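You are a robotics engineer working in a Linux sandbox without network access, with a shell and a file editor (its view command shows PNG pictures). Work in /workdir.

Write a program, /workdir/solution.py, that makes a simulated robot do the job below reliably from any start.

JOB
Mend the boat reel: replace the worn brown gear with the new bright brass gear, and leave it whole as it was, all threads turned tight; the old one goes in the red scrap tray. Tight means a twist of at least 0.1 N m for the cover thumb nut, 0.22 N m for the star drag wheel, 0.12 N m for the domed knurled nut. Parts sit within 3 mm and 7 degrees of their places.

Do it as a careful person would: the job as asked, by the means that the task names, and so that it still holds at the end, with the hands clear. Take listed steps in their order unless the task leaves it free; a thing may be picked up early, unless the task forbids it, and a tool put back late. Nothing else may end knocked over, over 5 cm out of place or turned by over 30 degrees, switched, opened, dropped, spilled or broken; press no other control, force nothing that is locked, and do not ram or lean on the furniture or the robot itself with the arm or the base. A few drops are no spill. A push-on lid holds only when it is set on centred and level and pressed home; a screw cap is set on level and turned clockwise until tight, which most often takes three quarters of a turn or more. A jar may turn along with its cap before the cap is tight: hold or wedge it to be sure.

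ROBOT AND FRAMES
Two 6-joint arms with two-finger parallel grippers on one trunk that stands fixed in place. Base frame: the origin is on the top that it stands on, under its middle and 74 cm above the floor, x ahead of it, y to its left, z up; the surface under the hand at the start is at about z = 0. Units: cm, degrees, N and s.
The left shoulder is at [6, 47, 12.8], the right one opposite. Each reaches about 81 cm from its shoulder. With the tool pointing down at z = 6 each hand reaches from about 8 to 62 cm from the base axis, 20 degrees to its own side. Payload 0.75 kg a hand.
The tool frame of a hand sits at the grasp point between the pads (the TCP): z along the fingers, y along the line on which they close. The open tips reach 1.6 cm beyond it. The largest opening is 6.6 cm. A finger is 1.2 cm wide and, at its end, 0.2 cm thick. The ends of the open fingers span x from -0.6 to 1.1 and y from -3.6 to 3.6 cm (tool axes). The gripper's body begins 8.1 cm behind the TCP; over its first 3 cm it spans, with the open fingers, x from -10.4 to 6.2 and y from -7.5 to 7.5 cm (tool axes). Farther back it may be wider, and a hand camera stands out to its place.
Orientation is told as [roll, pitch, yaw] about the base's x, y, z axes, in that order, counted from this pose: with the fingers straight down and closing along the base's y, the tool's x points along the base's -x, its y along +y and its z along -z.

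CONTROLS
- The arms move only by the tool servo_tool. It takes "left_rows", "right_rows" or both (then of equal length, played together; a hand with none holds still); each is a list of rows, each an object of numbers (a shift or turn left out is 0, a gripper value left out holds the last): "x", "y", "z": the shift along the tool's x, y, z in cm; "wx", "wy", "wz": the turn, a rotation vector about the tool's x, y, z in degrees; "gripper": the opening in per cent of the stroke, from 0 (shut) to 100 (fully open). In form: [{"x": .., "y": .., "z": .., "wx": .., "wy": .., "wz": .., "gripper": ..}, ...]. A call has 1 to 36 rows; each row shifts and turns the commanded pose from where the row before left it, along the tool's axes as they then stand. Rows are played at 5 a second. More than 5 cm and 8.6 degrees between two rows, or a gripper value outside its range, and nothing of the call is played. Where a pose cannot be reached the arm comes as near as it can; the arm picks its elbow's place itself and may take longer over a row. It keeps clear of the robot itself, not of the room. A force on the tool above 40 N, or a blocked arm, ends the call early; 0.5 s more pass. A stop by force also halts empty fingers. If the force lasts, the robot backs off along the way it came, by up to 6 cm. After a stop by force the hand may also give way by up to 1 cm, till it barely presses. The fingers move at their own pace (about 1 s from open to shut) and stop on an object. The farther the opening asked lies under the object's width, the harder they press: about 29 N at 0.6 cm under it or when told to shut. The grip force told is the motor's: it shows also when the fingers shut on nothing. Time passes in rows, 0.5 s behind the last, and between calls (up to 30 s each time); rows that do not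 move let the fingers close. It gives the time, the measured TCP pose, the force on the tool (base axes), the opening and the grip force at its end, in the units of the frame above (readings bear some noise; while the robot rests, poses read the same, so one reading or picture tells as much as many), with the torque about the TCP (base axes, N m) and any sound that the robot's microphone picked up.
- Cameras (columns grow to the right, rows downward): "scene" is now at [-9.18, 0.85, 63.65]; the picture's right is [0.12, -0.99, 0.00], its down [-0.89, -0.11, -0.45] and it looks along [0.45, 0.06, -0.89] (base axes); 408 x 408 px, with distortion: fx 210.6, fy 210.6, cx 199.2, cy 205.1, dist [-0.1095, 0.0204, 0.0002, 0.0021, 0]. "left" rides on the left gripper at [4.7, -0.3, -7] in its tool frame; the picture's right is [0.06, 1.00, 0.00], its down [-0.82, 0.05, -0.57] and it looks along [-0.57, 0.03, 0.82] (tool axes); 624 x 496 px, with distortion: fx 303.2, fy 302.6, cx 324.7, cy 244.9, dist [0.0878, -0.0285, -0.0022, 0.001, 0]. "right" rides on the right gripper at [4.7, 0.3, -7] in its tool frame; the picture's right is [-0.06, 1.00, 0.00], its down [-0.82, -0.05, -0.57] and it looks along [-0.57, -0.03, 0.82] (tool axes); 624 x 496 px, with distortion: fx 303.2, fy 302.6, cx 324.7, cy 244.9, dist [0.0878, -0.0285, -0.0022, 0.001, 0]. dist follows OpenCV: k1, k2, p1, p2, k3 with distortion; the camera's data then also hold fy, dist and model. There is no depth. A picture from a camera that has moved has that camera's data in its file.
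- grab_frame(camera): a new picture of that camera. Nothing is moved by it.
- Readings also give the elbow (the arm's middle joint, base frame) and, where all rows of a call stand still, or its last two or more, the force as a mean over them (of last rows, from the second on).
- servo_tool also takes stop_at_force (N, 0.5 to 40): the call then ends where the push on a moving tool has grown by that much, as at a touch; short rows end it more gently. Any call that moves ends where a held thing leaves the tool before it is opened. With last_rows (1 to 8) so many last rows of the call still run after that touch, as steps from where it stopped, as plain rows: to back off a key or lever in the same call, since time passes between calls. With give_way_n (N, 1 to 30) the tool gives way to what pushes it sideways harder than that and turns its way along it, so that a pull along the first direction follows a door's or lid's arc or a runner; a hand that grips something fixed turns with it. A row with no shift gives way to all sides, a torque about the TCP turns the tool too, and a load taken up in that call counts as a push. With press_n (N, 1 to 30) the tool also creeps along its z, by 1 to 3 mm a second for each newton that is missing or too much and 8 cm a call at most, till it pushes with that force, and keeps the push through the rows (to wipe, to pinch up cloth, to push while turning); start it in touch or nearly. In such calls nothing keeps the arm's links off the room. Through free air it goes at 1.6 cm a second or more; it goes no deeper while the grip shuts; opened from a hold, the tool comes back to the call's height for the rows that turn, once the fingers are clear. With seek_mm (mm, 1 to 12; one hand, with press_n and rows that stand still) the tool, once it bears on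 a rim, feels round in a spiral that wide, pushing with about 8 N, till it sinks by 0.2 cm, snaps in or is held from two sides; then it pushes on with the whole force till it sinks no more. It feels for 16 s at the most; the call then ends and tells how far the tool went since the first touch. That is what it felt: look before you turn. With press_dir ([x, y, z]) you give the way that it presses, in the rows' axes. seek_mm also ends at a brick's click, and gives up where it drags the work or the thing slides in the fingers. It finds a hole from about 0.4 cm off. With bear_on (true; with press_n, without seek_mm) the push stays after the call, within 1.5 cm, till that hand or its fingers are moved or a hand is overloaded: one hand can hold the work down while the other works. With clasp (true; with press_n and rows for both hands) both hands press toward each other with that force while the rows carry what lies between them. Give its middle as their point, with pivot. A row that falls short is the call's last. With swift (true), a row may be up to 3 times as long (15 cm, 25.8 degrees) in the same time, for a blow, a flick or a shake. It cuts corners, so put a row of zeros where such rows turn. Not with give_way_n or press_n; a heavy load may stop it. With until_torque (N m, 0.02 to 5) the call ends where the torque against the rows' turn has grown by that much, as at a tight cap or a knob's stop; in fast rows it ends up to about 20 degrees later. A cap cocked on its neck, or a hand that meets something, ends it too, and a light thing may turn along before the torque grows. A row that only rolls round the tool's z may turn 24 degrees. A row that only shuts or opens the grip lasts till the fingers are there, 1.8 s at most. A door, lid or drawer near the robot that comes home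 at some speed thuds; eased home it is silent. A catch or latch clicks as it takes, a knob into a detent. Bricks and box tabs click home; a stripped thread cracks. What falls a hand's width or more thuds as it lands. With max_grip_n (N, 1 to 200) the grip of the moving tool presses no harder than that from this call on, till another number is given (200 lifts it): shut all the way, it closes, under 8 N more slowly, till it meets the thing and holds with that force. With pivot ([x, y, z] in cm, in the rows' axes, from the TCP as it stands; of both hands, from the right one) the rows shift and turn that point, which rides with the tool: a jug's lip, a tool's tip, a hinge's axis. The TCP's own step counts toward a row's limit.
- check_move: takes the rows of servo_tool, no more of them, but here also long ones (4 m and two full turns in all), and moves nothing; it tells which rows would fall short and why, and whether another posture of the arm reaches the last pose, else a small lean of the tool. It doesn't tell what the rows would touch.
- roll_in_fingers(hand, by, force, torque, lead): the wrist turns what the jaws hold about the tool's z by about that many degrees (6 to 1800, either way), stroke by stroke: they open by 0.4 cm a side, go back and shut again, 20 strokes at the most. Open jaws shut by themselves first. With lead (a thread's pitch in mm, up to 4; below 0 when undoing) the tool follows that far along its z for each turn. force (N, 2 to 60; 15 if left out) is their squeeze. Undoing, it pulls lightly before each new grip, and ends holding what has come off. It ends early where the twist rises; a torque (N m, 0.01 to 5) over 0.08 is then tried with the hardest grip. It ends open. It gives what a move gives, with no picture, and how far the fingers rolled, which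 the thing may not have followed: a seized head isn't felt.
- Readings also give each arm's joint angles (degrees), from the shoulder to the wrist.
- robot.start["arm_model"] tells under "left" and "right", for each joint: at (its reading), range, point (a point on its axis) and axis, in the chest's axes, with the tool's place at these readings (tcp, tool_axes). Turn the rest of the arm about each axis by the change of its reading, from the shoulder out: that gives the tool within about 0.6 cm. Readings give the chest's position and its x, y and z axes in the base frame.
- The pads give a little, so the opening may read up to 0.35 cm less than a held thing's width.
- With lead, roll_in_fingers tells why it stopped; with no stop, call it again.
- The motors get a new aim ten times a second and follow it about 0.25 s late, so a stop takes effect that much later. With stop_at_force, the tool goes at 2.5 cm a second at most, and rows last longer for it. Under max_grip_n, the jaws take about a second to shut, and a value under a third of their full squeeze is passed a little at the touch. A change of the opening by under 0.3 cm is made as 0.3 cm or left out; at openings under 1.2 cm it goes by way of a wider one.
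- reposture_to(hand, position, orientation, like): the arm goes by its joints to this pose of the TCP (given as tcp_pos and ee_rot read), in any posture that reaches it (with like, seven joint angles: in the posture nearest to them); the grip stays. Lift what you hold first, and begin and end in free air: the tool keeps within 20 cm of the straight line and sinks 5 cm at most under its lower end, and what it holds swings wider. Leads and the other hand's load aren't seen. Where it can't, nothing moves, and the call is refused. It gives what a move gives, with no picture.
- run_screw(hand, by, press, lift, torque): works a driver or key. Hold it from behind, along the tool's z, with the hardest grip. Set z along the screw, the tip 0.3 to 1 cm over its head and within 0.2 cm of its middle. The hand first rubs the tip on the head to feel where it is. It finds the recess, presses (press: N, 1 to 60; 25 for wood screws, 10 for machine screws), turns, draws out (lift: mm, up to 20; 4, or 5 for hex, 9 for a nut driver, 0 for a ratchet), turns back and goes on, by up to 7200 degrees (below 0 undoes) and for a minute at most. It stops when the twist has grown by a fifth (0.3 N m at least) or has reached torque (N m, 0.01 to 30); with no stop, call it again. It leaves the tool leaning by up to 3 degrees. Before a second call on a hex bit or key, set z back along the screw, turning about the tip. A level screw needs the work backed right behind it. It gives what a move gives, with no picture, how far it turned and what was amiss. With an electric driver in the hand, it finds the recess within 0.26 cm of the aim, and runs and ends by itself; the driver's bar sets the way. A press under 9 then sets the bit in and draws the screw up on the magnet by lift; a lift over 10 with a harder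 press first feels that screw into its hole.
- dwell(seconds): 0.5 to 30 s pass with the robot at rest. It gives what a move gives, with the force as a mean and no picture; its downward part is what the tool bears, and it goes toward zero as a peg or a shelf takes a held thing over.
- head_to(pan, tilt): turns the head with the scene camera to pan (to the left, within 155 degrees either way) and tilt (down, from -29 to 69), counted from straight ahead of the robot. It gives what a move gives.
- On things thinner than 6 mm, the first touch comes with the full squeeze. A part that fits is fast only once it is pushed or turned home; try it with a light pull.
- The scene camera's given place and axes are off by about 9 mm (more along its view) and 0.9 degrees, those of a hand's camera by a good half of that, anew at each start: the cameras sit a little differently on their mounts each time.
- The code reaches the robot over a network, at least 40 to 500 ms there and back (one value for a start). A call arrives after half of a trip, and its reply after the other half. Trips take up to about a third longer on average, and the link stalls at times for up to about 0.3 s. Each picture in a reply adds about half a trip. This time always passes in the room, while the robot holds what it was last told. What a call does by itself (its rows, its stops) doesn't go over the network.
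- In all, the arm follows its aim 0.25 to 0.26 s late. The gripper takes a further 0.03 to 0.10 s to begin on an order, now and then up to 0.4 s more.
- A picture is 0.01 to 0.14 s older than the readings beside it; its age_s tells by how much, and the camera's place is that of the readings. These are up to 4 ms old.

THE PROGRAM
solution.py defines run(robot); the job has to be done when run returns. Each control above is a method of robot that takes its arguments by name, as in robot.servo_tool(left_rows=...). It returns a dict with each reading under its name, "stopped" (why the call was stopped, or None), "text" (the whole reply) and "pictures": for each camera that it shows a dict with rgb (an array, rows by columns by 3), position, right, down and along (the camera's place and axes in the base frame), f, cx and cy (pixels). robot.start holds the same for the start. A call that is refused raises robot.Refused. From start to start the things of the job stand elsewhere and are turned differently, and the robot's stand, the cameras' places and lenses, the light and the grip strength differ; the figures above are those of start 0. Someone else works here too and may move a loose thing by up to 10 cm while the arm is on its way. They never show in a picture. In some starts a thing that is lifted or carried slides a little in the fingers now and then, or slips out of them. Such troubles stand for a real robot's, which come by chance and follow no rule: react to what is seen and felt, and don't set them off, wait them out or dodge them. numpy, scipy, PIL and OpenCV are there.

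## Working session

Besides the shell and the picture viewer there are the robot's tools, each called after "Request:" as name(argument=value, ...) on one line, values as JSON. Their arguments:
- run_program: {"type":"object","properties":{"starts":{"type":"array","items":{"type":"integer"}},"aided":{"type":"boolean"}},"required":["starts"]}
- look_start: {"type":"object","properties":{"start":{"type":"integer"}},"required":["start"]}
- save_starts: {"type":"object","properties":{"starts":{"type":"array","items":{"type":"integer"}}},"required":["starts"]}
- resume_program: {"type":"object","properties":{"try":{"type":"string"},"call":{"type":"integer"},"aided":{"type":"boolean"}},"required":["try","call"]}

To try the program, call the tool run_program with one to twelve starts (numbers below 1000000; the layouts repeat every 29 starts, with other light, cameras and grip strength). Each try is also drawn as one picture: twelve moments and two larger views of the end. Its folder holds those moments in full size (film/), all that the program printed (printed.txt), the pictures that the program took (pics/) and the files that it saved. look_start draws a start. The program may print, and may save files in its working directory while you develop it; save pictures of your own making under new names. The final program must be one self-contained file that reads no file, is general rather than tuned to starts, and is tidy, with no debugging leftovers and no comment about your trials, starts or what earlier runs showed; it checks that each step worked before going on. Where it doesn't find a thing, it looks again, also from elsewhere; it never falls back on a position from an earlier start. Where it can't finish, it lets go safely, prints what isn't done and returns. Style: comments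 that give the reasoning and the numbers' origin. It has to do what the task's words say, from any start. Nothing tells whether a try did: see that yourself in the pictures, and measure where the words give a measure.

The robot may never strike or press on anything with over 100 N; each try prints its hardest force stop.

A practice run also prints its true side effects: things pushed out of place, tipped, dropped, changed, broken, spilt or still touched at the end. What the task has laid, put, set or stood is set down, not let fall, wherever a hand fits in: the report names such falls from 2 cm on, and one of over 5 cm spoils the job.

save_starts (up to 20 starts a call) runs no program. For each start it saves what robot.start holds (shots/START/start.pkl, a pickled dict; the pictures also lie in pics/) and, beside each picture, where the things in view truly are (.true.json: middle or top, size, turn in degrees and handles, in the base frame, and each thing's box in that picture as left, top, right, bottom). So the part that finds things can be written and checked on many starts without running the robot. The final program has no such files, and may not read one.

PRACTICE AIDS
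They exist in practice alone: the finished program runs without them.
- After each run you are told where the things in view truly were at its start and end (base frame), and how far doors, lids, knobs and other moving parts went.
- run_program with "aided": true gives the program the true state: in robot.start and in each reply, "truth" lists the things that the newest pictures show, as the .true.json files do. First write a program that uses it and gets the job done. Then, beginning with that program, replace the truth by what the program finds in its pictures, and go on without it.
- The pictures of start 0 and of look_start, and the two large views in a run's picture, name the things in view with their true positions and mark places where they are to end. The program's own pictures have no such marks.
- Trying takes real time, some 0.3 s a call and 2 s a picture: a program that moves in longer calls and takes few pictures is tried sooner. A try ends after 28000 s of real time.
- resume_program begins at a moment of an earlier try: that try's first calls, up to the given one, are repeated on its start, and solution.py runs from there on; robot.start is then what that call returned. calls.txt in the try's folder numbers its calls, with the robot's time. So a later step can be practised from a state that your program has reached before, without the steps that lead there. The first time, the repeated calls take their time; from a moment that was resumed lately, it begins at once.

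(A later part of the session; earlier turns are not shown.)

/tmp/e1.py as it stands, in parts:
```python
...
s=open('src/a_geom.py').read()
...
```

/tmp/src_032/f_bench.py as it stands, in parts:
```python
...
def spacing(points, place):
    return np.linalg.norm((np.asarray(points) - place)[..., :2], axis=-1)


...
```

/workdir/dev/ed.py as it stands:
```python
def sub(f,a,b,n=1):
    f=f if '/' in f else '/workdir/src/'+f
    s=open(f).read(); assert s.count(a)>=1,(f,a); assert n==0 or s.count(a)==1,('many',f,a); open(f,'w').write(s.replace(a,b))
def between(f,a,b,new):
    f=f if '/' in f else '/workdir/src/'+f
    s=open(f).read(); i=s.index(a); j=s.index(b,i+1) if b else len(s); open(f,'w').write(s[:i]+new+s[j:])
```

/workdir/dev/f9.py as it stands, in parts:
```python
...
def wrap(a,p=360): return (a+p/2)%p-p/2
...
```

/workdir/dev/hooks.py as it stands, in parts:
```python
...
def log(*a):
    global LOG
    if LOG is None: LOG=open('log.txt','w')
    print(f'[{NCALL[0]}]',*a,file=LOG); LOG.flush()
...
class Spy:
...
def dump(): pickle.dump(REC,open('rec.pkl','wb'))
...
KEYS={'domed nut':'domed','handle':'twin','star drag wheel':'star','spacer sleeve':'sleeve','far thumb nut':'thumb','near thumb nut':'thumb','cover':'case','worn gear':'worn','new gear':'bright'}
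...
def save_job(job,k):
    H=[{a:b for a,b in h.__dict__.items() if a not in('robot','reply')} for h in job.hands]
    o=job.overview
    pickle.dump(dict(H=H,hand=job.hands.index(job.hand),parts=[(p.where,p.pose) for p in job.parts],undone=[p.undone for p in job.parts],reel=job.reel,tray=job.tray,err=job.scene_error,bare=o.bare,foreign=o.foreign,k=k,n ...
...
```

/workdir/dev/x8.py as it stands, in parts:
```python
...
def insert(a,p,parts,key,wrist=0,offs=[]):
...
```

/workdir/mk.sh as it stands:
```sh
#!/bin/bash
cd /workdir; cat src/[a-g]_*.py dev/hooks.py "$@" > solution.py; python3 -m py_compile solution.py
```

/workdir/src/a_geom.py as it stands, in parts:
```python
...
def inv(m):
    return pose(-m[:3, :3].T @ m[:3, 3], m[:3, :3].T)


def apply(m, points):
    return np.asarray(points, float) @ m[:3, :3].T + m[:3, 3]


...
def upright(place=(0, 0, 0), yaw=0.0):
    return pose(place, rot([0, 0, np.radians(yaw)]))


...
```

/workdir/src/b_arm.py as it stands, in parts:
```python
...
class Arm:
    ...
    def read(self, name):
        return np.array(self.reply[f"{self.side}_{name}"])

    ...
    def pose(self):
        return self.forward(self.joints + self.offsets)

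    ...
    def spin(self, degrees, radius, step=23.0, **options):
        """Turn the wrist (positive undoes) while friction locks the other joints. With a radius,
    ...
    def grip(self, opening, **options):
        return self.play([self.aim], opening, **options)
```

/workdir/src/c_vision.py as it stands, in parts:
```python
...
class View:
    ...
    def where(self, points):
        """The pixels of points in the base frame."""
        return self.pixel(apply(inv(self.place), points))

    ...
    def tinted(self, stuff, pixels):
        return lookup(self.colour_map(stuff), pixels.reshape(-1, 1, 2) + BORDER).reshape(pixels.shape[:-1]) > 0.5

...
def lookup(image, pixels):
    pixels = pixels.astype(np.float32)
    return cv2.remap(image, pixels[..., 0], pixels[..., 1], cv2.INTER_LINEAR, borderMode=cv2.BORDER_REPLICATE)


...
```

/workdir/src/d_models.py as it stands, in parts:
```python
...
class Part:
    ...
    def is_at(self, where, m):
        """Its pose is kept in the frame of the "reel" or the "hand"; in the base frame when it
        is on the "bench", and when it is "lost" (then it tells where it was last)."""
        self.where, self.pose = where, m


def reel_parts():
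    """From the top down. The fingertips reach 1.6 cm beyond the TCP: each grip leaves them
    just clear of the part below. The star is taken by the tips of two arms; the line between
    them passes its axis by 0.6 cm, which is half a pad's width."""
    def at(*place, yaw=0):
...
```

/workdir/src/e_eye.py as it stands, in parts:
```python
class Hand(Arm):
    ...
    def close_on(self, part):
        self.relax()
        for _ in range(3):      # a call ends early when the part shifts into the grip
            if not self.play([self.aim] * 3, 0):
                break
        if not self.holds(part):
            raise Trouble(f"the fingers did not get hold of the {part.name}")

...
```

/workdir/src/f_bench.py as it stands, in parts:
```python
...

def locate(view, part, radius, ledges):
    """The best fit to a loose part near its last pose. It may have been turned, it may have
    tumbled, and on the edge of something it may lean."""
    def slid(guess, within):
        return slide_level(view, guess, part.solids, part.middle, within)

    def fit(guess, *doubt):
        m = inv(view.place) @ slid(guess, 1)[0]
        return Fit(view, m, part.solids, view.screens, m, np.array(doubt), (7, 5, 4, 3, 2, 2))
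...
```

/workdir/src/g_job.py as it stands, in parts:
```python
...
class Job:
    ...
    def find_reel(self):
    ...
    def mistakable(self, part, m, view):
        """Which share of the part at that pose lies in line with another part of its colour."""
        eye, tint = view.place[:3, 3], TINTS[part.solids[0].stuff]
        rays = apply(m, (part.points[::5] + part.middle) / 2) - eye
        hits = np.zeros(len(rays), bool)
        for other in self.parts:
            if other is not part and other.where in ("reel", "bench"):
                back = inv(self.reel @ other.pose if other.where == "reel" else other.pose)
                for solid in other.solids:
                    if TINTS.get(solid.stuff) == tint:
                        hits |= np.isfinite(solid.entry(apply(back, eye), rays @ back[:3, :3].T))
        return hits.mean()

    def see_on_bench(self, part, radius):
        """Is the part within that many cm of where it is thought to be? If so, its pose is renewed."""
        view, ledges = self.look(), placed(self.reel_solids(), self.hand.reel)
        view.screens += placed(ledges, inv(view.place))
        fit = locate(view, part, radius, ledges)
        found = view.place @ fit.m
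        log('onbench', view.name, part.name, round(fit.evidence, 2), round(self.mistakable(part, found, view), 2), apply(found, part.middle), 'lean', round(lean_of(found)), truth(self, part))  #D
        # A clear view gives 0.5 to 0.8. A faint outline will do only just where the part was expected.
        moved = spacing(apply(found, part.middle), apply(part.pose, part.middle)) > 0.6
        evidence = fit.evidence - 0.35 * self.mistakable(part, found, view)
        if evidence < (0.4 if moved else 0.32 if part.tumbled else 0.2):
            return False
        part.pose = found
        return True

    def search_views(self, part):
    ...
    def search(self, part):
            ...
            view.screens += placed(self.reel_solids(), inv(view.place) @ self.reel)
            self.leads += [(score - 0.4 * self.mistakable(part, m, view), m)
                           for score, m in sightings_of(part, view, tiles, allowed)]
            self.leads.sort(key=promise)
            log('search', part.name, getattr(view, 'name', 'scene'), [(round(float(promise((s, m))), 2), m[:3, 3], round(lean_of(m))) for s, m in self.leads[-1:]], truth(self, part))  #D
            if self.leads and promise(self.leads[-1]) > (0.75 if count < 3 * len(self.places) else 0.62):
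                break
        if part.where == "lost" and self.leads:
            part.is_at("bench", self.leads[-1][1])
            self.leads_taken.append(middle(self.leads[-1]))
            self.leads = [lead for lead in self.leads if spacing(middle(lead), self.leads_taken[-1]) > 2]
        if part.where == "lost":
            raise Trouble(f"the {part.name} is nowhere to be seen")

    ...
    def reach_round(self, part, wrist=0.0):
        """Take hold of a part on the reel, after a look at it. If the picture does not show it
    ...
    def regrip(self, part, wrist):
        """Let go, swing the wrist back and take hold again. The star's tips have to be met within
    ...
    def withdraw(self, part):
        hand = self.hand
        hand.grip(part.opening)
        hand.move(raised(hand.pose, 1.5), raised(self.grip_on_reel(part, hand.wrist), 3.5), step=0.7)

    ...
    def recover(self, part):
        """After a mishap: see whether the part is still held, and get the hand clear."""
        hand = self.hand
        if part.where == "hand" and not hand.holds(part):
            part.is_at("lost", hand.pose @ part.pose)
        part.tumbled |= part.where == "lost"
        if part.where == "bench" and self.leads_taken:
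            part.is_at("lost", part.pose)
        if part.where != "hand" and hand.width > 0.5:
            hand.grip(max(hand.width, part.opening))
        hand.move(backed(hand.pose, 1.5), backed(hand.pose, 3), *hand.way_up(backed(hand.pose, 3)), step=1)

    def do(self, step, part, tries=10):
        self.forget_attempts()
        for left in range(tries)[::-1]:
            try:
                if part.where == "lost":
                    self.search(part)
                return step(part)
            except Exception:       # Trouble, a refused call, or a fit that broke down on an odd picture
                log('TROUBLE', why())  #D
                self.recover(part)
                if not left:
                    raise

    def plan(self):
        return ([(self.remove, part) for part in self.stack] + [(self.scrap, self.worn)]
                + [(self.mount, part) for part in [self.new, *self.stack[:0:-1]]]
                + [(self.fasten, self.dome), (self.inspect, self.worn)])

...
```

```bash
cd /workdir && grep -h CURVE runs/069_start200[123]/log.txt | grep -v others | grep -E "star" | cut -c1-330; echo; grep -h CURVE runs/069_start200[12]/log.txt | grep -v others | grep -E "thumb|domed" | cut -c1-300; echo; grep -h CURVE runs/070_start2001/log.txt runs/074_start2001/log.txt | grep -v others | cut -c1-300
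```

```text
[196] CURVE FOUND undo star drag wheel -53/-90.0:-0.06 -51/-88.0:-0.21 -48/-85.0:-0.19 -43/-80.0:-0.11 -38/-75.0:-0.1 -33/-70.0:-0.07 -28/-65.0:-0.08 -23/-60.0:-0.08 -13/-50.0:-0.07
[219] CURVE FOUND do star drag wheel -13/-50.0:-0.07 -22/-60.0:0.05 -26/-63.0:0.1 -30/-67.0:0.05 -34/-71.0:0.07 -38/-75.0:0.08 -42/-79.0:0.13 -46/-83.0:0.15 -50/-87.0:0.22 -54/-91.0:0.27 -57/-94.0:0.3 -61/-98.0:0.37
[1229] CURVE LEFT undo star drag wheel 28/62.0:-0.31 30/65.0:-0.38 34/68.0:-0.29 38/73.0:-0.25 43/78.0:-0.13 49/83.0:-0.06 54/88.0:-0.05 59/93.0:-0.08 69/103.0:-0.09
[1248] CURVE LEFT do star drag wheel 69/103.0:-0.09 59/94.0:0.09 56/90.0:0.09 51/86.0:0.06 47/82.0:0.07 43/78.0:0.12 40/75.0:0.23 36/71.0:0.24 32/67.0:0.26 29/64.0:0.4
[208] CURVE FOUND undo star drag wheel -43/-90.0:-0.04 -41/-88.0:-0.21 -37/-84.0:-0.17 -33/-80.0:-0.12 -28/-75.0:-0.09 -23/-70.0:-0.08 -18/-65.0:-0.07 -13/-60.0:-0.11 -3/-50.0:-0.09
[231] CURVE FOUND do star drag wheel -3/-50.0:-0.09 -12/-59.0:0.08 -16/-63.0:0.03 -20/-67.0:0.04 -24/-71.0:0.06 -28/-75.0:0.08 -32/-79.0:0.09 -36/-83.0:0.16 -39/-86.0:0.25 -43/-90.0:0.3 -47/-94.0:0.33 -51/-98.0:0.45
[1260] CURVE LEFT undo star drag wheel 39/62.0:-0.3 41/65.0:-0.37 45/68.0:-0.33 49/72.0:-0.2 54/78.0:-0.15 60/83.0:-0.05 65/88.0:-0.09 70/92.0:-0.08 79/102.0:-0.1
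[1279] CURVE LEFT do star drag wheel 79/102.0:-0.1 71/93.0:0.08 67/89.0:0.08 62/85.0:0.05 58/81.0:0.07 55/77.0:0.12 51/74.0:0.21 47/70.0:0.29 43/66.0:0.35 40/63.0:0.47
[202] CURVE FOUND undo star drag wheel -45/-90.0:0.01 -42/-88.0:-0.2 -39/-84.0:-0.2 -35/-80.0:-0.18 -30/-75.0:-0.15 -25/-71.0:-0.12 -20/-66.0:-0.18 -15/-61.0:-0.09 -5/-50.0:-0.12
[223] CURVE FOUND do star drag wheel -5/-50.0:-0.12 -14/-59.0:0.12 -18/-63.0:0.11 -22/-67.0:0.08 -26/-71.0:0.15 -30/-75.0:0.14 -33/-79.0:0.16 -37/-83.0:0.24 -41/-86.0:0.29 -45/-90.0:0.3 -49/-94.0:0.42
[1252] CURVE LEFT undo star drag wheel 84/37.0:-0.32 87/40.0:-0.36 90/43.0:-0.37 94/47.0:-0.23 100/53.0:-0.13 105/58.0:-0.06 110/63.0:-0.07 115/68.0:-0.06 125/78.0:-0.05
[1269] CURVE LEFT do star drag wheel 125/78.0:-0.05 116/69.0:0.04 112/65.0:0.05 108/60.0:0.03 104/57.0:0.06 100/53.0:0.16 96/49.0:0.24 93/46.0:0.35 89/42.0:0.38

[52] CURVE FOUND undo domed nut -77/-90.0:-0.01 -74/-87.0:-0.13 -71/-84.0:-0.09 -67/-81.0:-0.12 -62/-76.0:-0.04 -57/-70.0:-0.05 -52/-65.0:-0.02 -47/-60.0:-0.04 -37/-50.0:-0.05
[75] CURVE FOUND do domed nut -37/-50.0:-0.05 -46/-60.0:0.01 -50/-64.0:0.03 -54/-68.0:0.03 -58/-72.0:0.05 -62/-76.0:0.07 -66/-80.0:0.08 -70/-84.0:0.1 -74/-88.0:0.14 -77/-91.0:0.15 -81/-95.0:0.21 -85/-98.0:0.28
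[369] CURVE FOUND undo far thumb nut -76/-90.0:-0.02 -74/-88.0:-0.17 -71/-84.0:-0.11 -67/-80.0:-0.09 -61/-75.0:-0.07 -57/-70.0:-0.04 -52/-65.0:-0.06 -46/-60.0:-0.07 -36/-50.0:-0.06
[388] CURVE FOUND do far thumb nut -36/-50.0:-0.06 -46/-59.0:0.04 -50/-64.0:0.02 -54/-68.0:0.04 -58/-71.0:0.03 -62/-76.0:0.07 -66/-79.0:0.08 -69/-83.0:0.09 -73/-86.0:0.16 -77/-89.0:0.21
[471] CURVE FOUND undo near thumb nut -77/-90.0:0.02 -75/-89.0:-0.17 -72/-86.0:-0.13 -67/-82.0:-0.06 -62/-77.0:-0.04 -57/-72.0:-0.03 -52/-67.0:-0.05 -47/-62.0:-0.05 -37/-52.0:-0.05
[490] CURVE FOUND do near thumb nut -37/-52.0:-0.05 -47/-61.0:0.07 -51/-65.0:0.02 -54/-69.0:0.04 -58/-73.0:0.07 -62/-77.0:0.04 -66/-81.0:0.09 -70/-85.0:0.15 -74/-89.0:0.19 -78/-92.0:0.26
[904] CURVE LEFT undo near thumb nut 42/-108.0:-0.15 45/-106.0:-0.19 48/-103.0:-0.15 52/-99.0:-0.16 57/-94.0:-0.05 62/-89.0:-0.05 67/-84.0:-0.07 72/-79.0:-0.04 82/-69.0:-0.05
[921] CURVE LEFT do near thumb nut 82/-69.0:-0.05 73/-79.0:0.05 69/-82.0:0.01 65/-87.0:0.03 61/-90.0:0.04 57/-94.0:0.05 53/-98.0:0.09 49/-102.0:0.15 46/-105.0:0.24
[1029] CURVE LEFT undo far thumb nut 37/0.0:-0.2 39/2.0:-0.2 42/5.0:-0.18 46/9.0:-0.16 52/14.0:-0.09 57/20.0:-0.06 62/24.0:-0.03 67/30.0:-0.05 77/39.0:-0.05
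[1046] CURVE LEFT do far thumb nut 77/39.0:-0.05 68/30.0:0.08 64/26.0:0.07 60/22.0:0.04 56/18.0:0.08 52/14.0:0.11 48/10.0:0.19 44/7.0:0.18 40/3.0:0.21
[1412] CURVE LEFT undo domed nut 19/-155.0:-0.14 21/-155.0:-0.22 24/-154.0:-0.25 29/-149.0:-0.16 34/-144.0:-0.03 39/-139.0:-0.05 44/-134.0:-0.03 49/-129.0:-0.06 59/-119.0:-0.05
[1429] CURVE LEFT do domed nut 59/-119.0:-0.05 50/-128.0:0.05 46/-132.0:0.06 42/-136.0:0.04 38/-140.0:0.07 34/-144.0:0.09 30/-148.0:0.12 26/-150.0:0.2 23/-153.0:0.27
[52] CURVE FOUND undo domed nut -78/-90.0:0.02 -75/-88.0:-0.11 -72/-85.0:-0.11 -68/-81.0:-0.07 -63/-76.0:-0.04 -58/-70.0:-0.06 -53/-65.0:-0.02 -48/-61.0:-0.04 -38/-51.0:-0.08
[75] CURVE FOUND do domed nut -38/-51.0:-0.08 -47/-60.0:0.04 -51/-64.0:0.05 -55/-68.0:0.05 -59/-72.0:0.04 -63/-76.0:0.11 -67/-80.0:0.07 -71/-83.0:0.11 -75/-87.0:0.15 -79/-92.0:0.16 -83/-95.0:0.2 -87/-98.0:0.27
[393] CURVE FOUND undo far thumb nut -77/-90.0:0.01 -75/-88.0:-0.13 -72/-85.0:-0.15 -68/-81.0:-0.07 -62/-76.0:-0.06 -57/-71.0:-0.03 -52/-67.0:-0.05 -47/-62.0:-0.07 -37/-52.0:-0.05
[412] CURVE FOUND do far thumb nut -37/-52.0:-0.05 -46/-61.0:0.04 -51/-65.0:0.03 -55/-69.0:0.08 -58/-73.0:0.1 -63/-77.0:0.08 -66/-81.0:0.11 -70/-84.0:0.17 -74/-88.0:0.2 -78/-92.0:0.26
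[489] CURVE FOUND undo near thumb nut -77/-90.0:0.01 -74/-87.0:-0.15 -71/-85.0:-0.11 -67/-80.0:-0.11 -62/-75.0:-0.06 -57/-70.0:-0.09 -52/-65.0:-0.03 -47/-60.0:-0.08 -37/-50.0:-0.07
[508] CURVE FOUND do near thumb nut -37/-50.0:-0.07 -47/-60.0:0.05 -50/-63.0:0.06 -54/-68.0:0.03 -59/-72.0:0.05 -63/-76.0:0.04 -66/-79.0:0.13 -70/-83.0:0.19 -74/-87.0:0.18 -78/-90.0:0.24
[959] CURVE LEFT undo near thumb nut -12/54.0:-0.18 -9/55.0:-0.16 -6/55.0:-0.22 -2/55.0:-0.11 3/56.0:-0.15 8/57.0:-0.18 13/62.0:-0.15 18/67.0:-0.15 29/77.0:-0.04
[966] CURVE LEFT do near thumb nut 29/77.0:-0.04 20/68.0:0.16 15/65.0:0.15 11/63.0:0.23
[1082] CURVE LEFT undo far thumb nut 61/28.0:-0.2 64/28.0:-0.09 67/28.0:-0.12 70/28.0:-0.21 75/29.0:-0.24 80/29.0:-0.17 85/29.0:-0.21 90/30.0:-0.15 100/38.0:-0.19
[1085] CURVE LEFT do far thumb nut 100/38.0:-0.19 92/33.0:0.22
[1431] CURVE LEFT undo domed nut 38/70.0:-0.17 41/70.0:-0.13 43/70.0:-0.22 48/73.0:-0.21 53/78.0:-0.05 58/83.0:-0.04 63/88.0:-0.07 68/93.0:-0.07 78/103.0:-0.03
[1448] CURVE LEFT do domed nut 78/103.0:-0.03 69/94.0:0.06 65/90.0:0.06 61/86.0:0.02 57/82.0:0.05 53/78.0:0.1 49/75.0:0.16 45/73.0:0.23 42/71.0:0.26

[644] CURVE PUT near thumb nut 10.0 TRUE [4.8, 23.3, 0.7] y-134 t0 [19.9, 3.8, 11.9] y10 t0
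[712] CURVE LEFT undo near thumb nut 32/-7.0:-0.03 34/-6.0:-0.13 38/-3.0:-0.18 42/1.0:-0.12 47/5.0:-0.08 52/10.0:-0.1 57/15.0:-0.11 62/20.0:-0.06 72/30.0:-0.02
[731] CURVE LEFT do near thumb nut 72/30.0:-0.02 63/20.0:0.06 59/17.0:0.09 55/13.0:0.08 51/9.0:0.14 47/5.0:0.12 43/1.0:0.15 39/-3.0:0.18 35/-7.0:0.18 32/-8.0:0.34
[774] CURVE PUT star drag wheel 54.0 TRUE [22.1, -0.1, 13.6] y54 t0
[856] CURVE LEFT undo star drag wheel 17/53.0:-0.24 20/56.0:-0.32 23/59.0:-0.36 27/63.0:-0.29 32/68.0:-0.22 38/73.0:-0.17 43/79.0:-0.13 48/84.0:-0.03 58/94.0:-0.1
[887] CURVE LEFT do star drag wheel 58/94.0:-0.1 49/85.0:0.05 45/81.0:0.06 41/77.0:0.14 37/73.0:0.18 33/70.0:0.2 29/66.0:0.26 25/62.0:0.3 22/58.0:0.32 17/54.0:0.34 13/53.0:0.35 9/53.0:0.25 3/57.0:-0.34 1/59.0:0.18 -4/66.0:0.07 -7/63.0:0.29
[927] CURVE PUT domed nut 60.0 TRUE [22.0, -0.3, 15.9] y60 t0
[997] CURVE LEFT undo domed nut 24/59.0:-0.18 27/61.0:-0.19 30/64.0:-0.17 34/68.0:-0.15 39/72.0:-0.17 44/78.0:-0.09 49/82.0:-0.11 55/88.0:-0.05 64/98.0:-0.07
[1016] CURVE LEFT do domed nut 64/98.0:-0.07 55/88.0:0.1 51/84.0:0.05 47/80.0:0.07 43/76.0:0.13 39/73.0:0.13 36/69.0:0.17 32/65.0:0.21 28/61.0:0.2 24/58.0:0.26
[358] CURVE loose far thumb nut 138.0
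[385] CURVE loose near thumb nut 136.0
[458] CURVE jiggled near thumb nut 43/-52.0:0.0 39/-55.0:0.06 35/-59.0:0.05 31/-63.0:0.03 27/-67.0:0.0 23/-71.0:0.06 19/-75.0:0.05 16/-79.0:0.12 12/-83.0:0.13 8/-86.0:0.15 4/-89.0:0.16 0/-91.0:0.17 -4/-91.0:0.25
[505] CURVE jiggled far thumb nut 43/-50.0:-0.01 39/-53.0:0.08 35/-58.0:0.03 31/-61.0:0.02 28/-65.0:0.03 23/-70.0:0.05 19/-73.0:0.04 16/-77.0:0.07 12/-81.0:0.13 8/-85.0:0.14 4/-88.0:0.15 0/-91.0:0.21 -4/-91.0:0.21 -8/-92.0:0.26
[534] CURVE loose far thumb nut 137.0
[566] CURVE loose near thumb nut 138.0
[638] CURVE jiggled near thumb nut 42/-50.0:0.02 39/-54.0:0.02 35/-58.0:0.01 31/-62.0:0.08 27/-66.0:0.04 23/-70.0:0.09 19/-74.0:0.03 15/-78.0:0.06 11/-81.0:0.13 7/-85.0:0.17 4/-88.0:0.15 -1/-90.0:0.21 -4/-91.0:0.23 -8/-94.0:0.24 -12/-97.0:0.33
[691] CURVE jiggled far thumb nut 43/-51.0:-0.03 39/-55.0:0.04 35/-59.0:0.0 31/-63.0:0.04 27/-67.0:0.01 23/-71.0:0.02 19/-74.0:0.03 15/-78.0:0.07 11/-83.0:0.1 7/-86.0:0.12 4/-90.0:0.22 0/-92.0:0.2 -4/-92.0:0.21 -8/-92.0:0.23 -12/-94.0:0.19 -16/-96.0:0.3
```

```bash
cd /workdir && for r in 070 071 072 073 074 075; do for d in runs/${r}_start*; do echo "== $d"; grep -v STATE_BYTES= $d/solution.py | awk '/^def load_job/{f=1} f' | tail -n +5 | grep -v "^$" | awk '/^def run/{g=1} g' | cut -c1-260 | head -24; break; done; done
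```

```text
== runs/070_start2001
def run(robot):
    robot=Spy(robot); S=pickle.loads(STATE_BYTES); job=load_job(robot,S)
    for i in (5,2,0):
        job.do(job.mount,job.stack[i],2)
    print(''.join(l.replace('.0:',':')[:330] for l in open('log.txt') if 'CURVE' in l and 'others' not in l or 'TROUBLE' in l or 'turn ' in l and 'Tz' in l and 0))
== runs/071_start2004
def run(robot):
    robot=Spy(robot); S=pickle.loads(STATE_BYTES); job=load_job(robot,S); h=job.hand; h.take(robot.start); h.forget_aim()
    part=job.stack[0]; job.see_reel(); out=[]
    def state(tag): h.look(); out.append(f"{tag} {[(t[1],t[2],t[3]) for t in tr(h,'twin','domed')]} Tz {h.read('wrist_torque')[2]} F {h.thrust:.0f} z {(inv(h.reel)@h.pose)[2,3]:.2f}")
    def take(w):
        h.grip(part.opening); g=raised(job.grip_on_reel(part,w),0.25)
        if h.pose[2,3]<g[2,3]-0.1: h.creep(raised(h.pose,g[2,3]-h.pose[2,3]),0.2)
        h.spin(w-h.wrist_at(h.pose),0); h.creep(g,0.2); h.settle(g); h.close_on(part)
    def measure(tag):
        take(60); h.spin(-80,0,10,until_torque=0.15); h.spin(-50,0,2,until_torque=0.2); state(tag)
        h.spin(12,0,2); h.spin(100,0,10); h.grip(part.opening)
    def press(w,depth):
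        h.spin(w-h.wrist_at(h.pose),0); g=job.grip_on_reel(part,w); h.creep(raised(g,-depth),0.2); state('pressing'); h.creep(raised(g,0.25),0.2); state('released')
    take(-80); h.spin(110,0,10); measure('control')
    press(-80,0.35); measure('pressed'); measure('again')
    press(-109,0.35); measure('pressed sym'); measure('again')
    press(-135,0.35); measure('pressed other'); measure('again')
    print('\n'.join(out))
== runs/072_start2004
def run(robot):
    global job,h,part,out
    robot=Spy(robot); S=pickle.loads(STATE_BYTES); job=load_job(robot,S); h=job.hand; h.take(robot.start); h.forget_aim()
    part=job.stack[0]; job.see_reel(); out=[]
    try: probe()
    finally: print('\n'.join(out))
def state(tag): h.look(); out.append(f"[{NCALL[0]}] {tag} {[(t[1],t[2],t[3]) for t in tr(h,'twin','domed')]} Tz {h.read('wrist_torque')[2]} F {h.thrust:.0f} z {(inv(h.reel)@h.pose)[2,3]:.2f} {extra(h.reply)[:40]}")
def take(w):
    h.grip(part.opening); g=raised(job.grip_on_reel(part,w),0.25)
    if h.pose[2,3]<g[2,3]-0.1: h.creep(raised(h.pose,g[2,3]-h.pose[2,3]),0.2)
    h.spin(w-h.wrist_at(h.pose),0); h.creep(g,0.2); h.settle(g); h.close_on(part)
def stall(tag): take(60); h.spin(-80,0,10,until_torque=0.15); h.spin(-50,0,2,until_torque=0.2); state(tag)
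def loosen(): h.spin(12,0,2); h.spin(100,0,10); h.grip(part.opening)
def measure(tag): stall(tag); loosen()
def press(w,depth,force=13):
    h.spin(w-h.wrist_at(h.pose),0); g=job.grip_on_reel(part,w); h.creep(raised(g,-depth),0.2,force=force); state('pressed'); h.creep(raised(g,0.25),0.2)
def probe():
    take(-80); h.spin(110,0,10); measure('control'); measure('control2')
    press(-109,0.35); stall('touched')
    for k in range(3):
        take(30); h.spin(-6,0,0.2); state('creep')
    take(30)
    for k in range(12):
        h.nudge(raised(h.pose,0.15))
== runs/073_start2004
def run(robot):
    global job,h,part,out
    robot=Spy(robot); S=pickle.loads(STATE_BYTES); job=load_job(robot,S); h=job.hand; h.take(robot.start); h.forget_aim()
    part=job.stack[0]; job.see_reel(); out=[]
    try: probe()
    finally: print('\n'.join(out))
def state(tag): h.look(); out.append(f"[{NCALL[0]}] {tag} {[(t[1],t[2],t[3]) for t in tr(h,'twin','domed')]} Tz {h.read('wrist_torque')[2]} F {h.thrust:.0f} z {(inv(h.reel)@h.pose)[2,3]:.2f} {extra(h.reply)[:40]}")
def take(w):
    h.grip(part.opening); g=raised(job.grip_on_reel(part,w),0.25)
    if h.pose[2,3]<g[2,3]-0.1: h.creep(raised(h.pose,g[2,3]-h.pose[2,3]),0.2)
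    h.spin(w-h.wrist_at(h.pose),0); h.creep(g,0.2); h.settle(g); h.close_on(part)
def stall(tag): take(60); h.spin(-80,0,10,until_torque=0.15); h.spin(-50,0,2,until_torque=0.2); state(tag)
def loosen(): h.spin(12,0,2); h.spin(100,0,10); h.grip(part.opening)
def measure(tag): stall(tag); loosen()
def press(w,depth,force=13):
    h.spin(w-h.wrist_at(h.pose),0); g=job.grip_on_reel(part,w); h.creep(raised(g,-depth),0.2,force=force); state('pressed'); h.creep(raised(g,0.25),0.2)
def probe():
    take(-80); h.spin(110,0,10); h.grip(part.opening)
    press(-109,0.35); stall('touched')
    h.grip(4.5); g=h.reel@hand_down((0,0,15.55),-90); h.spin(h.wrist_at(g)-h.wrist_at(h.pose),0); h.creep(g,0.2); h.settle(g); state('astride')
    h.spin(-45,0,5); h.spin(-30,0,1.5,until_torque=0.1); sh(h,'met'); state('met %.1f'%yaw_of(inv(h.reel)@h.pose))
    for k in range(8):
        h.spin(-3,0,1); state('crank %.1f'%yaw_of(inv(h.reel)@h.pose))
    h.spin(30,0,5); state('back')
== runs/074_start2001
def run(robot):
    robot=Spy(robot); S=pickle.loads(STATE_BYTES); job=load_job(robot,S); h=job.hand
    far,near,cover=job.stack[4:7]
    for k,shift in enumerate([(0.1,0.15,0),(-0.1,-0.15,0)]):
        for p in (far,near):
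            job.reach_round(p,-120); job.turn(p,30,3); job.regrip(p,-120); job.turn(p,200,15); log('CURVE loose',p.name,yaw_true(job,p)); job.withdraw(p)
        job.reach_round(cover); h.nudge(pose(shift)@raised(h.pose,0.1)); h.nudge(pose(shift)@h.pose); job.withdraw(cover)
        for p in (near,far):
            job.reach_round(p,150); y=yaw_true(job,p); job.turn(p,-((y+50)%360),15); job.regrip(p,40)
            curve(job,p,[-4]*16,0.24,'jiggled'); job.withdraw(p)
    print(''.join(l.replace('.0:',':')[:330] for l in open('log.txt') if 'CURVE' in l or 'TROUBLE' in l))
== runs/075_start2004
def run(robot):
    global job,h,part,out
    robot=Spy(robot); S=pickle.loads(STATE_BYTES); job=load_job(robot,S); h=job.hand; h.take(robot.start); h.forget_aim()
    part=job.stack[0]; job.see_reel(); out=[]
    try: probe()
    finally: print('\n'.join(out))
def state(tag): h.look(); out.append(f"[{NCALL[0]}] {tag} {[(t[1],t[2],t[3]) for t in tr(h,'twin','domed')]} Tz {h.read('wrist_torque')[2]} F {h.thrust:.0f} z {(inv(h.reel)@h.pose)[2,3]:.2f} {extra(h.reply)[:40]}")
def take(w):
    h.grip(part.opening); g=raised(job.grip_on_reel(part,w),0.25)
    if h.pose[2,3]<g[2,3]-0.1: h.creep(raised(h.pose,g[2,3]-h.pose[2,3]),0.2)
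    h.spin(w-h.wrist_at(h.pose),0); h.creep(g,0.2); h.settle(g); h.close_on(part)
def stall(tag): take(60); h.spin(-80,0,10,until_torque=0.15); h.spin(-50,0,2,until_torque=0.2); state(tag)
def loosen(): h.spin(12,0,2); h.spin(100,0,10); h.grip(part.opening)
def measure(tag): stall(tag); loosen()
def press(w,depth,force=13):
    h.spin(w-h.wrist_at(h.pose),0); g=job.grip_on_reel(part,w); h.creep(raised(g,-depth),0.2,force=force); state('pressed'); h.creep(raised(g,0.25),0.2)
def probe():
    PEEK[0]=True
    take(-80); h.spin(110,0,10); h.grip(part.opening); job.withdraw(part); job.crank(14); state('lead'); job.reach_round(part,-95); h.grip(part.opening)
    press(-95,0.35); stall('touched'); job.withdraw(part)
    job.align(job.handle); state('aligned')
    job.crank(-12); state('more'); job.crank(-24); state('more')
    out.append(''.join(l[:200] for l in open('log.txt') if 'crank' in l or '>>' in l and 'torque grew' not in l or 'onpin' in l and 'handle' in l))
```

```bash
cd /workdir && cat dev/depth.py; python3 dev/depth.py 087 082 | cut -c1-250; python3 - <<'E'
import glob,re
for d in sorted(glob.glob('/workdir/runs/087*')):
    pass
E
grep -h "gripper_force\|grip" runs/087_start4013/printed.txt | head -3
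```

```text
import sys,glob,re,pickle,numpy as np
KEY={'domed nut':'domed','star drag wheel':'star','far thumb nut':'thumb','near thumb nut':'thumb'}
def T(run,p,key,pick):
    d=pickle.load(open(f'{run}/{p}.pkl','rb')); ts=[t for t in d['truth'] or [] if 'centre' in t and key in t['name']]
    return min(ts,key=lambda t:np.linalg.norm(np.array(t['centre'][:2])-d['tool'][:2,3])) if ts else None
for run in sorted(sum((glob.glob(f'runs/{r}_*') for r in sys.argv[1:]),[])):
    try: L=open(run+'/log.txt').read()
    except: continue
    row=[]
    for name,key in KEY.items():
        m=re.search(rf'STEP (?:mount|fasten) {name}\n(.*?)CHECKPOINT',L,re.S)
        if not m: continue
        s=m.group(1); a=re.findall(rf'inhand (p\d+) {name}',s); b=re.findall(rf'onpin (p\d+) {name}',s)
        if not a or not b: continue
        try: A,B=T(run,a[-1],key,0),T(run,b[-1],key,0)
        except Exception as e: continue
        if A and B:
            row.append(f"{name[:4]} {(B['yaw']-A['yaw']+180)%360-180:5.0f}")
            if key=='domed':
                H0,H1=T(run,a[-1],'twin',0),T(run,b[-1],'twin',0); row[-1]+=f" (h t{H0['tilt']} z{H0['centre'][2]} y{H0['yaw']:.0f}>{H1['yaw']:.0f} z{H1['centre'][2]})"
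    if row: print(run[5:].ljust(14),' | '.join(row))
082_start2117  dome     5 (h t1 z15.6 y-73>-74 z15.6) | star     7 | far    -13 | near   -24
082_start2120  dome     5 (h t0 z15.6 y-73>-74 z15.6) | star     5 | far    -13 | near     0
082_start2122  dome   -12 (h t0 z15.6 y-73>-75 z15.6) | star     7 | far    -23 | near  -105
082_start2126  dome     3 (h t2 z15.6 y-73>-76 z15.6) | star     6 | far    -21 | near   -36
087_start4011  dome     3 (h t0 z15.6 y-72>-75 z15.6) | star     6 | far    -11 | near   -18
087_start4012  dome     2 (h t1 z15.6 y-73>-74 z15.6) | star     9 | far    -13 | near     2
087_start4013  dome   -14 (h t1 z15.6 y-73>-74 z15.6) | star    -8 | far    -21 | near    -9
087_start4014  dome     4 (h t2 z15.6 y-73>-74 z15.6) | star    -6 | far    -16 | near    -7
087_start4015  dome   -13 (h t0 z15.6 y-73>-74 z15.6) | star     9 | far    -19 | near   -22
087_start4016  dome     2 (h t1 z15.6 y-73>-75 z15.6) | star   -11 | far    -14 | near    -8
087_start4017  dome   -10 (h t1 z15.6 y-73>-74 z15.6) | star     8 | far    -17 | near    -2
087_start4018  dome     0 (h t1 z15.6 y-73>-74 z15.6) | star     6 | far    -16 | near   -12
087_start4019  dome     0 (h t2 z15.6 y107>107 z15.6) | star     7 | far    -13 | near     1
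087_start4020  dome     3 (h t1 z15.6 y-73>-76 z15.6) | star     8 | far    -19 | near   -10
```

```bash
cd /workdir && python3 - <<'E'
import sys; sys.path.insert(0,'dev')
from ed import *
sub('f_bench.py','''def locate(view, part, radius, ledges):''','''def plain_yellow(view, part, m):
    """A corner of the yellow board has much of a nut's outline, but brass varies by a tenth or more in brightness."""
    pixels = view.where(apply(m, (part.points + part.middle) / 2))
    dark, bright = np.percentile(lookup(view.rgb[..., 1], pixels[None]), [15, 85])
    return view.tinted("brass", pixels).mean() > 0.5 and dark > 0.93 * bright


def locate(view, part, radius, ledges):''')
sub('g_job.py','''        """Which share of the part at that pose lies in line with another part of its colour."""
''','''        """Which share of the part at that pose may be the yellow board, or another part of its colour."""
''')
sub('g_job.py','''        hits = np.zeros(len(rays), bool)
''','''        hits = np.full(len(rays), plain_yellow(view, part, m))
''')
sub('d_models.py','''        self.where, self.pose = where, m
''','''        self.where, self.pose = where, m

    def is_seen_at(self, m):
        """Of the poses on the bench that look alike, it is taken to have the one nearest to its last."""
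        alike = [m @ upright(yaw=yaw) for yaw in range(0, 360, self.period or 360)]
        self.is_at("bench", m if self.pose is None else max(alike, key=lambda m: np.trace(inv(self.pose) @ m)))
''')
sub('g_job.py','''        part.pose = found
        return True
''','''        part.is_seen_at(found)
        return True
''')
sub('g_job.py','''            part.is_at("bench", self.leads[-1][1])
''','''            part.is_seen_at(self.leads[-1][1])
''')
sub('g_job.py','''        if part.where == "bench" and self.leads_taken:
            part.is_at("lost", part.pose)
''','''        if part.where == "bench" and self.leads_taken:      # it may be something else, but it stays a good lead
            self.leads.append((1.0, part.pose))
            part.is_at("lost", part.pose)
''')
sub('g_job.py','tries=10','tries=14')
E
cat > dev/t_ramp.py <<'E'
def yaw_true(job,part):
    h=job.hand; h.robot.grab_frame(camera=h.side); c=apply(h.reel,part.seat[:3,3])
    T=[t for t in job.robot.truth or [] if 'centre' in t and KEYS[part.name] in t['name']]
    if not T: return None
    y=min(T,key=lambda t:spacing(np.array(t['centre']),c))['yaw']
    return int(wrap(y-PUT.get(part.name,0)))
PUT={}
def curve(job,part,ks,tag):
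    h=job.hand; out=[]
    for k in ks:
        b=h.wrist; h.spin(k,part.crank,4); T=float(h.read('wrist_torque')[2]); out.append((yaw_true(job,part),round(100*T)))
        part.undone+=h.wrist-b; part.pose=part.pose@upright(yaw=h.wrist-b)
    log('CURVE',tag,part.name,' '.join(f'{b}:{c}' for b,c in out))
_po=Job.put_on
def po(s,part):
    _po(s,part)
    if part.thread: PUT.pop(part.name,0); PUT[part.name]=yaw_true(s,part)
Job.put_on=po
_t=Job.turn; YS=[]
def turn(s,part,*a,**k):
    r=_t(s,part,*a,**k)
    if part.name in PUT and part.undone<90: YS.append(f"{yaw_true(s,part)}/{round(k.get('until_torque',0),2)}{'*' if r else ''}")
    return r
Job.turn=turn
def flush(part,tag): log('CURVE',tag,part.name,' '.join(YS)); YS.clear()
_so=Job.screw_on
def so(s,part):
    _so(s,part); flush(part,f"on (grip {s.hand.read('gripper_force')})")
    if part.period:
        for tw in (0.4,0.45,0.5,0.55):
            s.regrip(part,60); s.turn(part,-24,2,until_torque=tw); YS.append(f'w{s.hand.width}')
        flush(part,'more'); s.regrip(part,20); curve(s,part,[3]+[4]*9,'undo')
Job.screw_on=so
def run(robot):
    robot=Spy(robot); job=Job(robot); job.find_reel()
    try:
        for k,(step,part) in list(enumerate(job.plan()))[:14]:
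            save_job(job,k); log('STEP',step.__name__,part.name); job.do(step,part)
            if k==11:
                for p in job.stack[5:3:-1]:
                    job.reach_round(p,40); job.turn(p,-36,2,until_torque=.18); job.turn(p,-14,1); flush(p,'again')
                    job.hand.grip(p.opening); job.hand.close_on(p); curve(job,p,[3]+[4]*10,'undo'); curve(job,p,[-4]*12,'do'); job.withdraw(p)
    finally: dump()
E
./mk.sh dev/t_ramp.py
```

```text
(no output)
```

Request:
run_program(starts=[4012,4017,4019,4014], aided=true)

```text
start 4012: the program ran to its end; ended at 1660 s after 1199 calls; force stops 0; side effects: none; picture: runs/088_start4012/film.png
truly, at the start (base frame, cm): bright brass gear middle [1.4, -16.2, 1.2], turned 116.0 degrees; gear case cover middle [22.0, 1.0, 9.9], turned -90.0 degrees; twin knob handle middle [22.0, -0.3, 15.6], turned -90.0 degrees; cover thumb nut middle [24.1, 3.8, 11.3], turned -90.0 degrees; cover thumb nut middle [19.9, 3.8, 11.3], turned -90.0 degrees; star drag wheel middle [22.0, -0.5, 13.2], turned -90.0 degrees; domed knurled nut middle [22.0, -0.3, 15.3], turned -90.0 degrees; red scrap tray top [21.3, 18.0, 0.4], turned -90.0 degrees; leaflet middle [48.6, -9.5, 13.3], turned -106.0 degrees; red scrap tray middle [21.3, 18.0, 1.1], turned -90.0 degrees; yellow parts board middle [15.3, -21.5, 0.9], turned -73.0 degrees; surf reel spool middle [30.8, 38.8, 3.0], turned -90.0 degrees; clutch hood middle [20.3, 38.5, 1.7], turned -90.0 degrees
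truly, at the end (base frame, cm): gear case cover middle [22.0, 1.0, 9.9], turned -90.0 degrees; white spacer sleeve middle [22.0, -0.3, 11.5], turned -86.0 degrees; twin knob handle middle [2.8, 15.7, 1.7], turned -111.0 degrees; cover thumb nut middle [24.1, 3.8, 11.3], turned 94.0 degrees; cover thumb nut middle [19.9, 3.8, 11.3], turned 113.0 degrees; star drag wheel middle [22.0, -0.1, 13.2], turned 93.0 degrees; domed knurled nut middle [11.9, 13.6, 0.8], turned -56.0 degrees; worn brown gear middle [21.5, 18.2, 1.2], turned -74.0 degrees; red scrap tray top [21.3, 18.0, 0.4], turned -90.0 degrees; red scrap tray middle [21.3, 18.0, 1.1], turned -90.0 degrees; yellow parts board middle [15.3, -21.5, 0.9], turned -73.0 degrees; leaflet middle [48.6, -9.5, 13.3], turned -106.0 degrees; clutch hood middle [20.3, 38.5, 1.7], turned -90.0 degrees; surf reel spool middle [30.8, 38.8, 3.0], turned -90.0 degrees

start 4017: the program ran to its end; ended at 1696 s after 1264 calls; force stops 0; side effects: none; picture: runs/088_start4017/film.png
truly, at the start (base frame, cm): bright brass gear middle [16.4, -18.9, 1.6], turned 155.0 degrees; gear case cover middle [22.0, 1.0, 9.9], turned -90.0 degrees; twin knob handle middle [22.0, -0.3, 15.6], turned -90.0 degrees; cover thumb nut middle [24.1, 3.8, 11.3], turned -90.0 degrees; cover thumb nut middle [19.9, 3.8, 11.3], turned -90.0 degrees; star drag wheel middle [22.0, -0.5, 13.2], turned -90.0 degrees; domed knurled nut middle [22.0, -0.3, 15.3], turned -90.0 degrees; red scrap tray top [21.3, 18.0, 0.4], turned -90.0 degrees; red scrap tray middle [21.3, 18.0, 1.1], turned -90.0 degrees; leaflet middle [52.8, 3.1, 13.3], turned -82.0 degrees; yellow parts board middle [20.3, -23.1, 0.9], turned -78.0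 degrees; surf reel spool middle [30.8, 38.8, 3.0], turned -90.0 degrees; clutch hood middle [20.3, 38.5, 1.7], turned -90.0 degrees; white parts board middle [27.2, 45.0, 0.8], turned -90.0 degrees; roller clutch middle [19.8, 46.2, 1.6], turned -90.0 degrees; surf reel rotor middle [30.6, 50.5, 3.7], turned -90.0 degrees
truly, at the end (base frame, cm): gear case cover middle [22.0, 1.0, 9.9], turned -90.0 degrees; white spacer sleeve middle [22.0, -0.3, 11.5], turned -96.0 degrees; twin knob handle middle [3.0, 15.7, 1.7], turned -96.0 degrees; cover thumb nut middle [24.1, 3.8, 11.3], turned 118.0 degrees; cover thumb nut middle [19.9, 3.8, 11.3], turned 107.0 degrees; star drag wheel middle [22.0, -0.1, 13.2], turned 92.0 degrees; domed knurled nut middle [12.2, 14.0, 0.8], turned -105.0 degrees; worn brown gear middle [21.4, 18.1, 1.2], turned -81.0 degrees; red scrap tray top [21.3, 18.0, 0.4], turned -90.0 degrees; red scrap tray middle [21.3, 18.0, 1.1], turned -90.0 degrees; yellow parts board middle [20.3, -23.1, 0.9], turned -78.0 degrees; leaflet middle [52.8, 3.1, 13.3], turned -82.0 degrees; clutch hood middle [20.3, 38.5, 1.7], turned -90.0 degrees; surf reel spool middle [30.8, 38.8, 3.0], turned -90.0 degrees

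start 4019: the program crashed; ended at 1725 s after 774 calls; force stops 1, the hardest at 40 N; side effects: none; picture: runs/088_start4019/film.png
truly, at the start (base frame, cm): bright brass gear middle [34.7, -9.1, 1.2], turned 20.0 degrees; gear case cover middle [27.0, 1.0, 9.9], turned -90.0 degrees; twin knob handle middle [27.0, -0.3, 15.6], turned -90.0 degrees; cover thumb nut middle [29.1, 3.8, 11.3], turned -90.0 degrees; cover thumb nut middle [24.9, 3.8, 11.3], turned -90.0 degrees; star drag wheel middle [27.0, -0.5, 13.2], turned -90.0 degrees; domed knurled nut middle [27.0, -0.3, 15.3], turned -90.0 degrees; red scrap tray top [26.3, 18.0, 0.4], turned -90.0 degrees; red scrap tray middle [26.3, 18.0, 1.1], turned -90.0 degrees; yellow parts board middle [31.9, -23.8, 0.9], turned -83.0 degrees; surf reel spool middle [35.8, 38.8, 3.0], turned -90.0 degrees; clutch hood middle [25.3, 38.5, 1.7], turned -90.0 degrees; leaflet middle [58.2, -4.2, 13.3], turned -81.0 degrees; white parts board middle [32.2, 45.0, 0.8], turned -90.0 degrees; roller clutch middle [24.8, 46.2, 1.6], turned -90.0 degrees; surf reel rotor middle [35.6, 50.5, 3.7], turned -90.0 degrees
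truly, at the end (base frame, cm): bright brass gear middle [34.7, -9.1, 1.2], turned 20.0 degrees; gear case cover middle [27.5, -1.9, 12.9], turned -33.0 degrees; white spacer sleeve middle [11.1, 15.2, 1.2], turned -104.0 degrees; twin knob handle middle [13.2, -4.2, 1.7], turned -112.0 degrees; cover thumb nut middle [15.8, 19.1, 0.7], turned -61.0 degrees; cover thumb nut middle [6.9, 11.4, 0.7], turned -71.0 degrees; star drag wheel middle [13.1, 8.1, 0.5], turned 120.0 degrees; domed knurled nut middle [16.6, 13.5, 0.8], turned -66.0 degrees; worn brown gear middle [27.0, -0.3, 9.6], turned -90.0 degrees; red scrap tray top [26.3, 18.0, 0.4], turned -90.0 degrees; surf reel spool middle [35.8, 38.8, 3.0], turned -90.0 degrees; clutch hood middle [25.3, 38.5, 1.7], turned -90.0 degrees; red scrap tray middle [26.3, 18.0, 1.1], turned -90.0 degrees; roller clutch middle [24.8, 46.2, 1.6], turned -90.0 degrees; surf reel rotor middle [35.6, 50.5, 3.7], turned -90.0 degrees; white parts board middle [32.2, 45.0, 0.8], turned -90.0 degrees
Traceback (most recent call last):
  File "solution.py", line 2073, in run
    save_job(job,k); log('STEP',step.__name__,part.name); job.do(step,part)
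                                                          ~~~~~~^^^^^^^^^^^
  File "solution.py", line 1942, in do
    return step(part)
  File "solution.py", line 1861, in remove
    self.fetch(part, self.hands[:1])
    ~~~~~~~~~~^^^^^^^^^^^^^^^^^^^^^^
  File "solution.py", line 1606, in fetch
    self.use(min(self.hands_for(part.pose[:3, 3], 7),
    ~~~~~~~~^^^^^^^^^^^^^^^^^^^^^^^^^^^^^^^^^^^^^^^^^
  File "solution.py", line 1269, in use
    self.calibrate(hand)
    ~~~~~~~~~~~~~~^^^^^^
  File "solution.py", line 1298, in calibrate
    raise Trouble(f"the {hand.side} camera does not make out the reel")
<run_path>.Trouble: the right camera does not make out the reel

start 4014: the program ran to its end; ended at 1796 s after 1321 calls; force stops 0; side effects: none; picture: runs/088_start4014/film.png
truly, at the start (base frame, cm): bright brass gear middle [14.4, 10.1, 0.8], turned 64.0 degrees; gear case cover middle [27.0, -4.0, 9.9], turned -90.0 degrees; twin knob handle middle [27.0, -5.3, 15.6], turned -90.0 degrees; cover thumb nut middle [29.1, -1.2, 11.3], turned -90.0 degrees; cover thumb nut middle [24.9, -1.2, 11.3], turned -90.0 degrees; star drag wheel middle [27.0, -5.5, 13.2], turned -90.0 degrees; domed knurled nut middle [27.0, -5.3, 15.3], turned -90.0 degrees; red scrap tray top [26.3, 13.0, 0.4], turned -90.0 degrees; red scrap tray middle [26.3, 13.0, 1.1], turned -90.0 degrees; yellow parts board middle [31.2, -26.0, 0.9], turned -90.0 degrees; clutch hood middle [25.3, 33.5, 1.7], turned -90.0 degrees; surf reel spool middle [35.8, 33.8, 3.0], turned -90.0 degrees; roller clutch middle [24.8, 41.2, 1.6], turned -90.0 degrees; leaflet middle [63.3, -8.6, 13.3], turned -91.0 degrees; white parts board middle [32.2, 40.0, 0.8], turned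 -90.0 degrees
truly, at the end (base frame, cm): bright brass gear middle [27.0, -5.3, 9.6], turned 10.0 degrees; gear case cover middle [27.0, -4.1, 9.9], turned -90.0 degrees; white spacer sleeve middle [27.0, -5.3, 11.5], turned -84.0 degrees; twin knob handle middle [13.1, -8.7, 1.7], turned -70.0 degrees; cover thumb nut middle [29.1, -1.2, 11.3], turned -42.0 degrees; cover thumb nut middle [24.9, -1.2, 11.3], turned 83.0 degrees; star drag wheel middle [26.9, -5.5, 13.2], turned -122.0 degrees; domed knurled nut middle [16.2, -17.8, 0.8], turned -19.0 degrees; worn brown gear middle [26.0, 12.5, 1.2], turned -51.0 degrees; red scrap tray top [26.3, 13.0, 0.4], turned -90.0 degrees; red scrap tray middle [26.3, 13.0, 1.1], turned -90.0 degrees; yellow parts board middle [31.2, -26.0, 0.9], turned -90.0 degrees; surf reel spool middle [35.8, 33.8, 3.0], turned -90.0 degrees; surf reel rotor middle [35.6, 45.5, 3.7], turned -90.0 degrees; roller clutch middle [24.8, 41.2, 1.6], turned -90.0 degrees; clutch hood middle [25.3, 33.5, 1.7], turned -90.0 degrees
```

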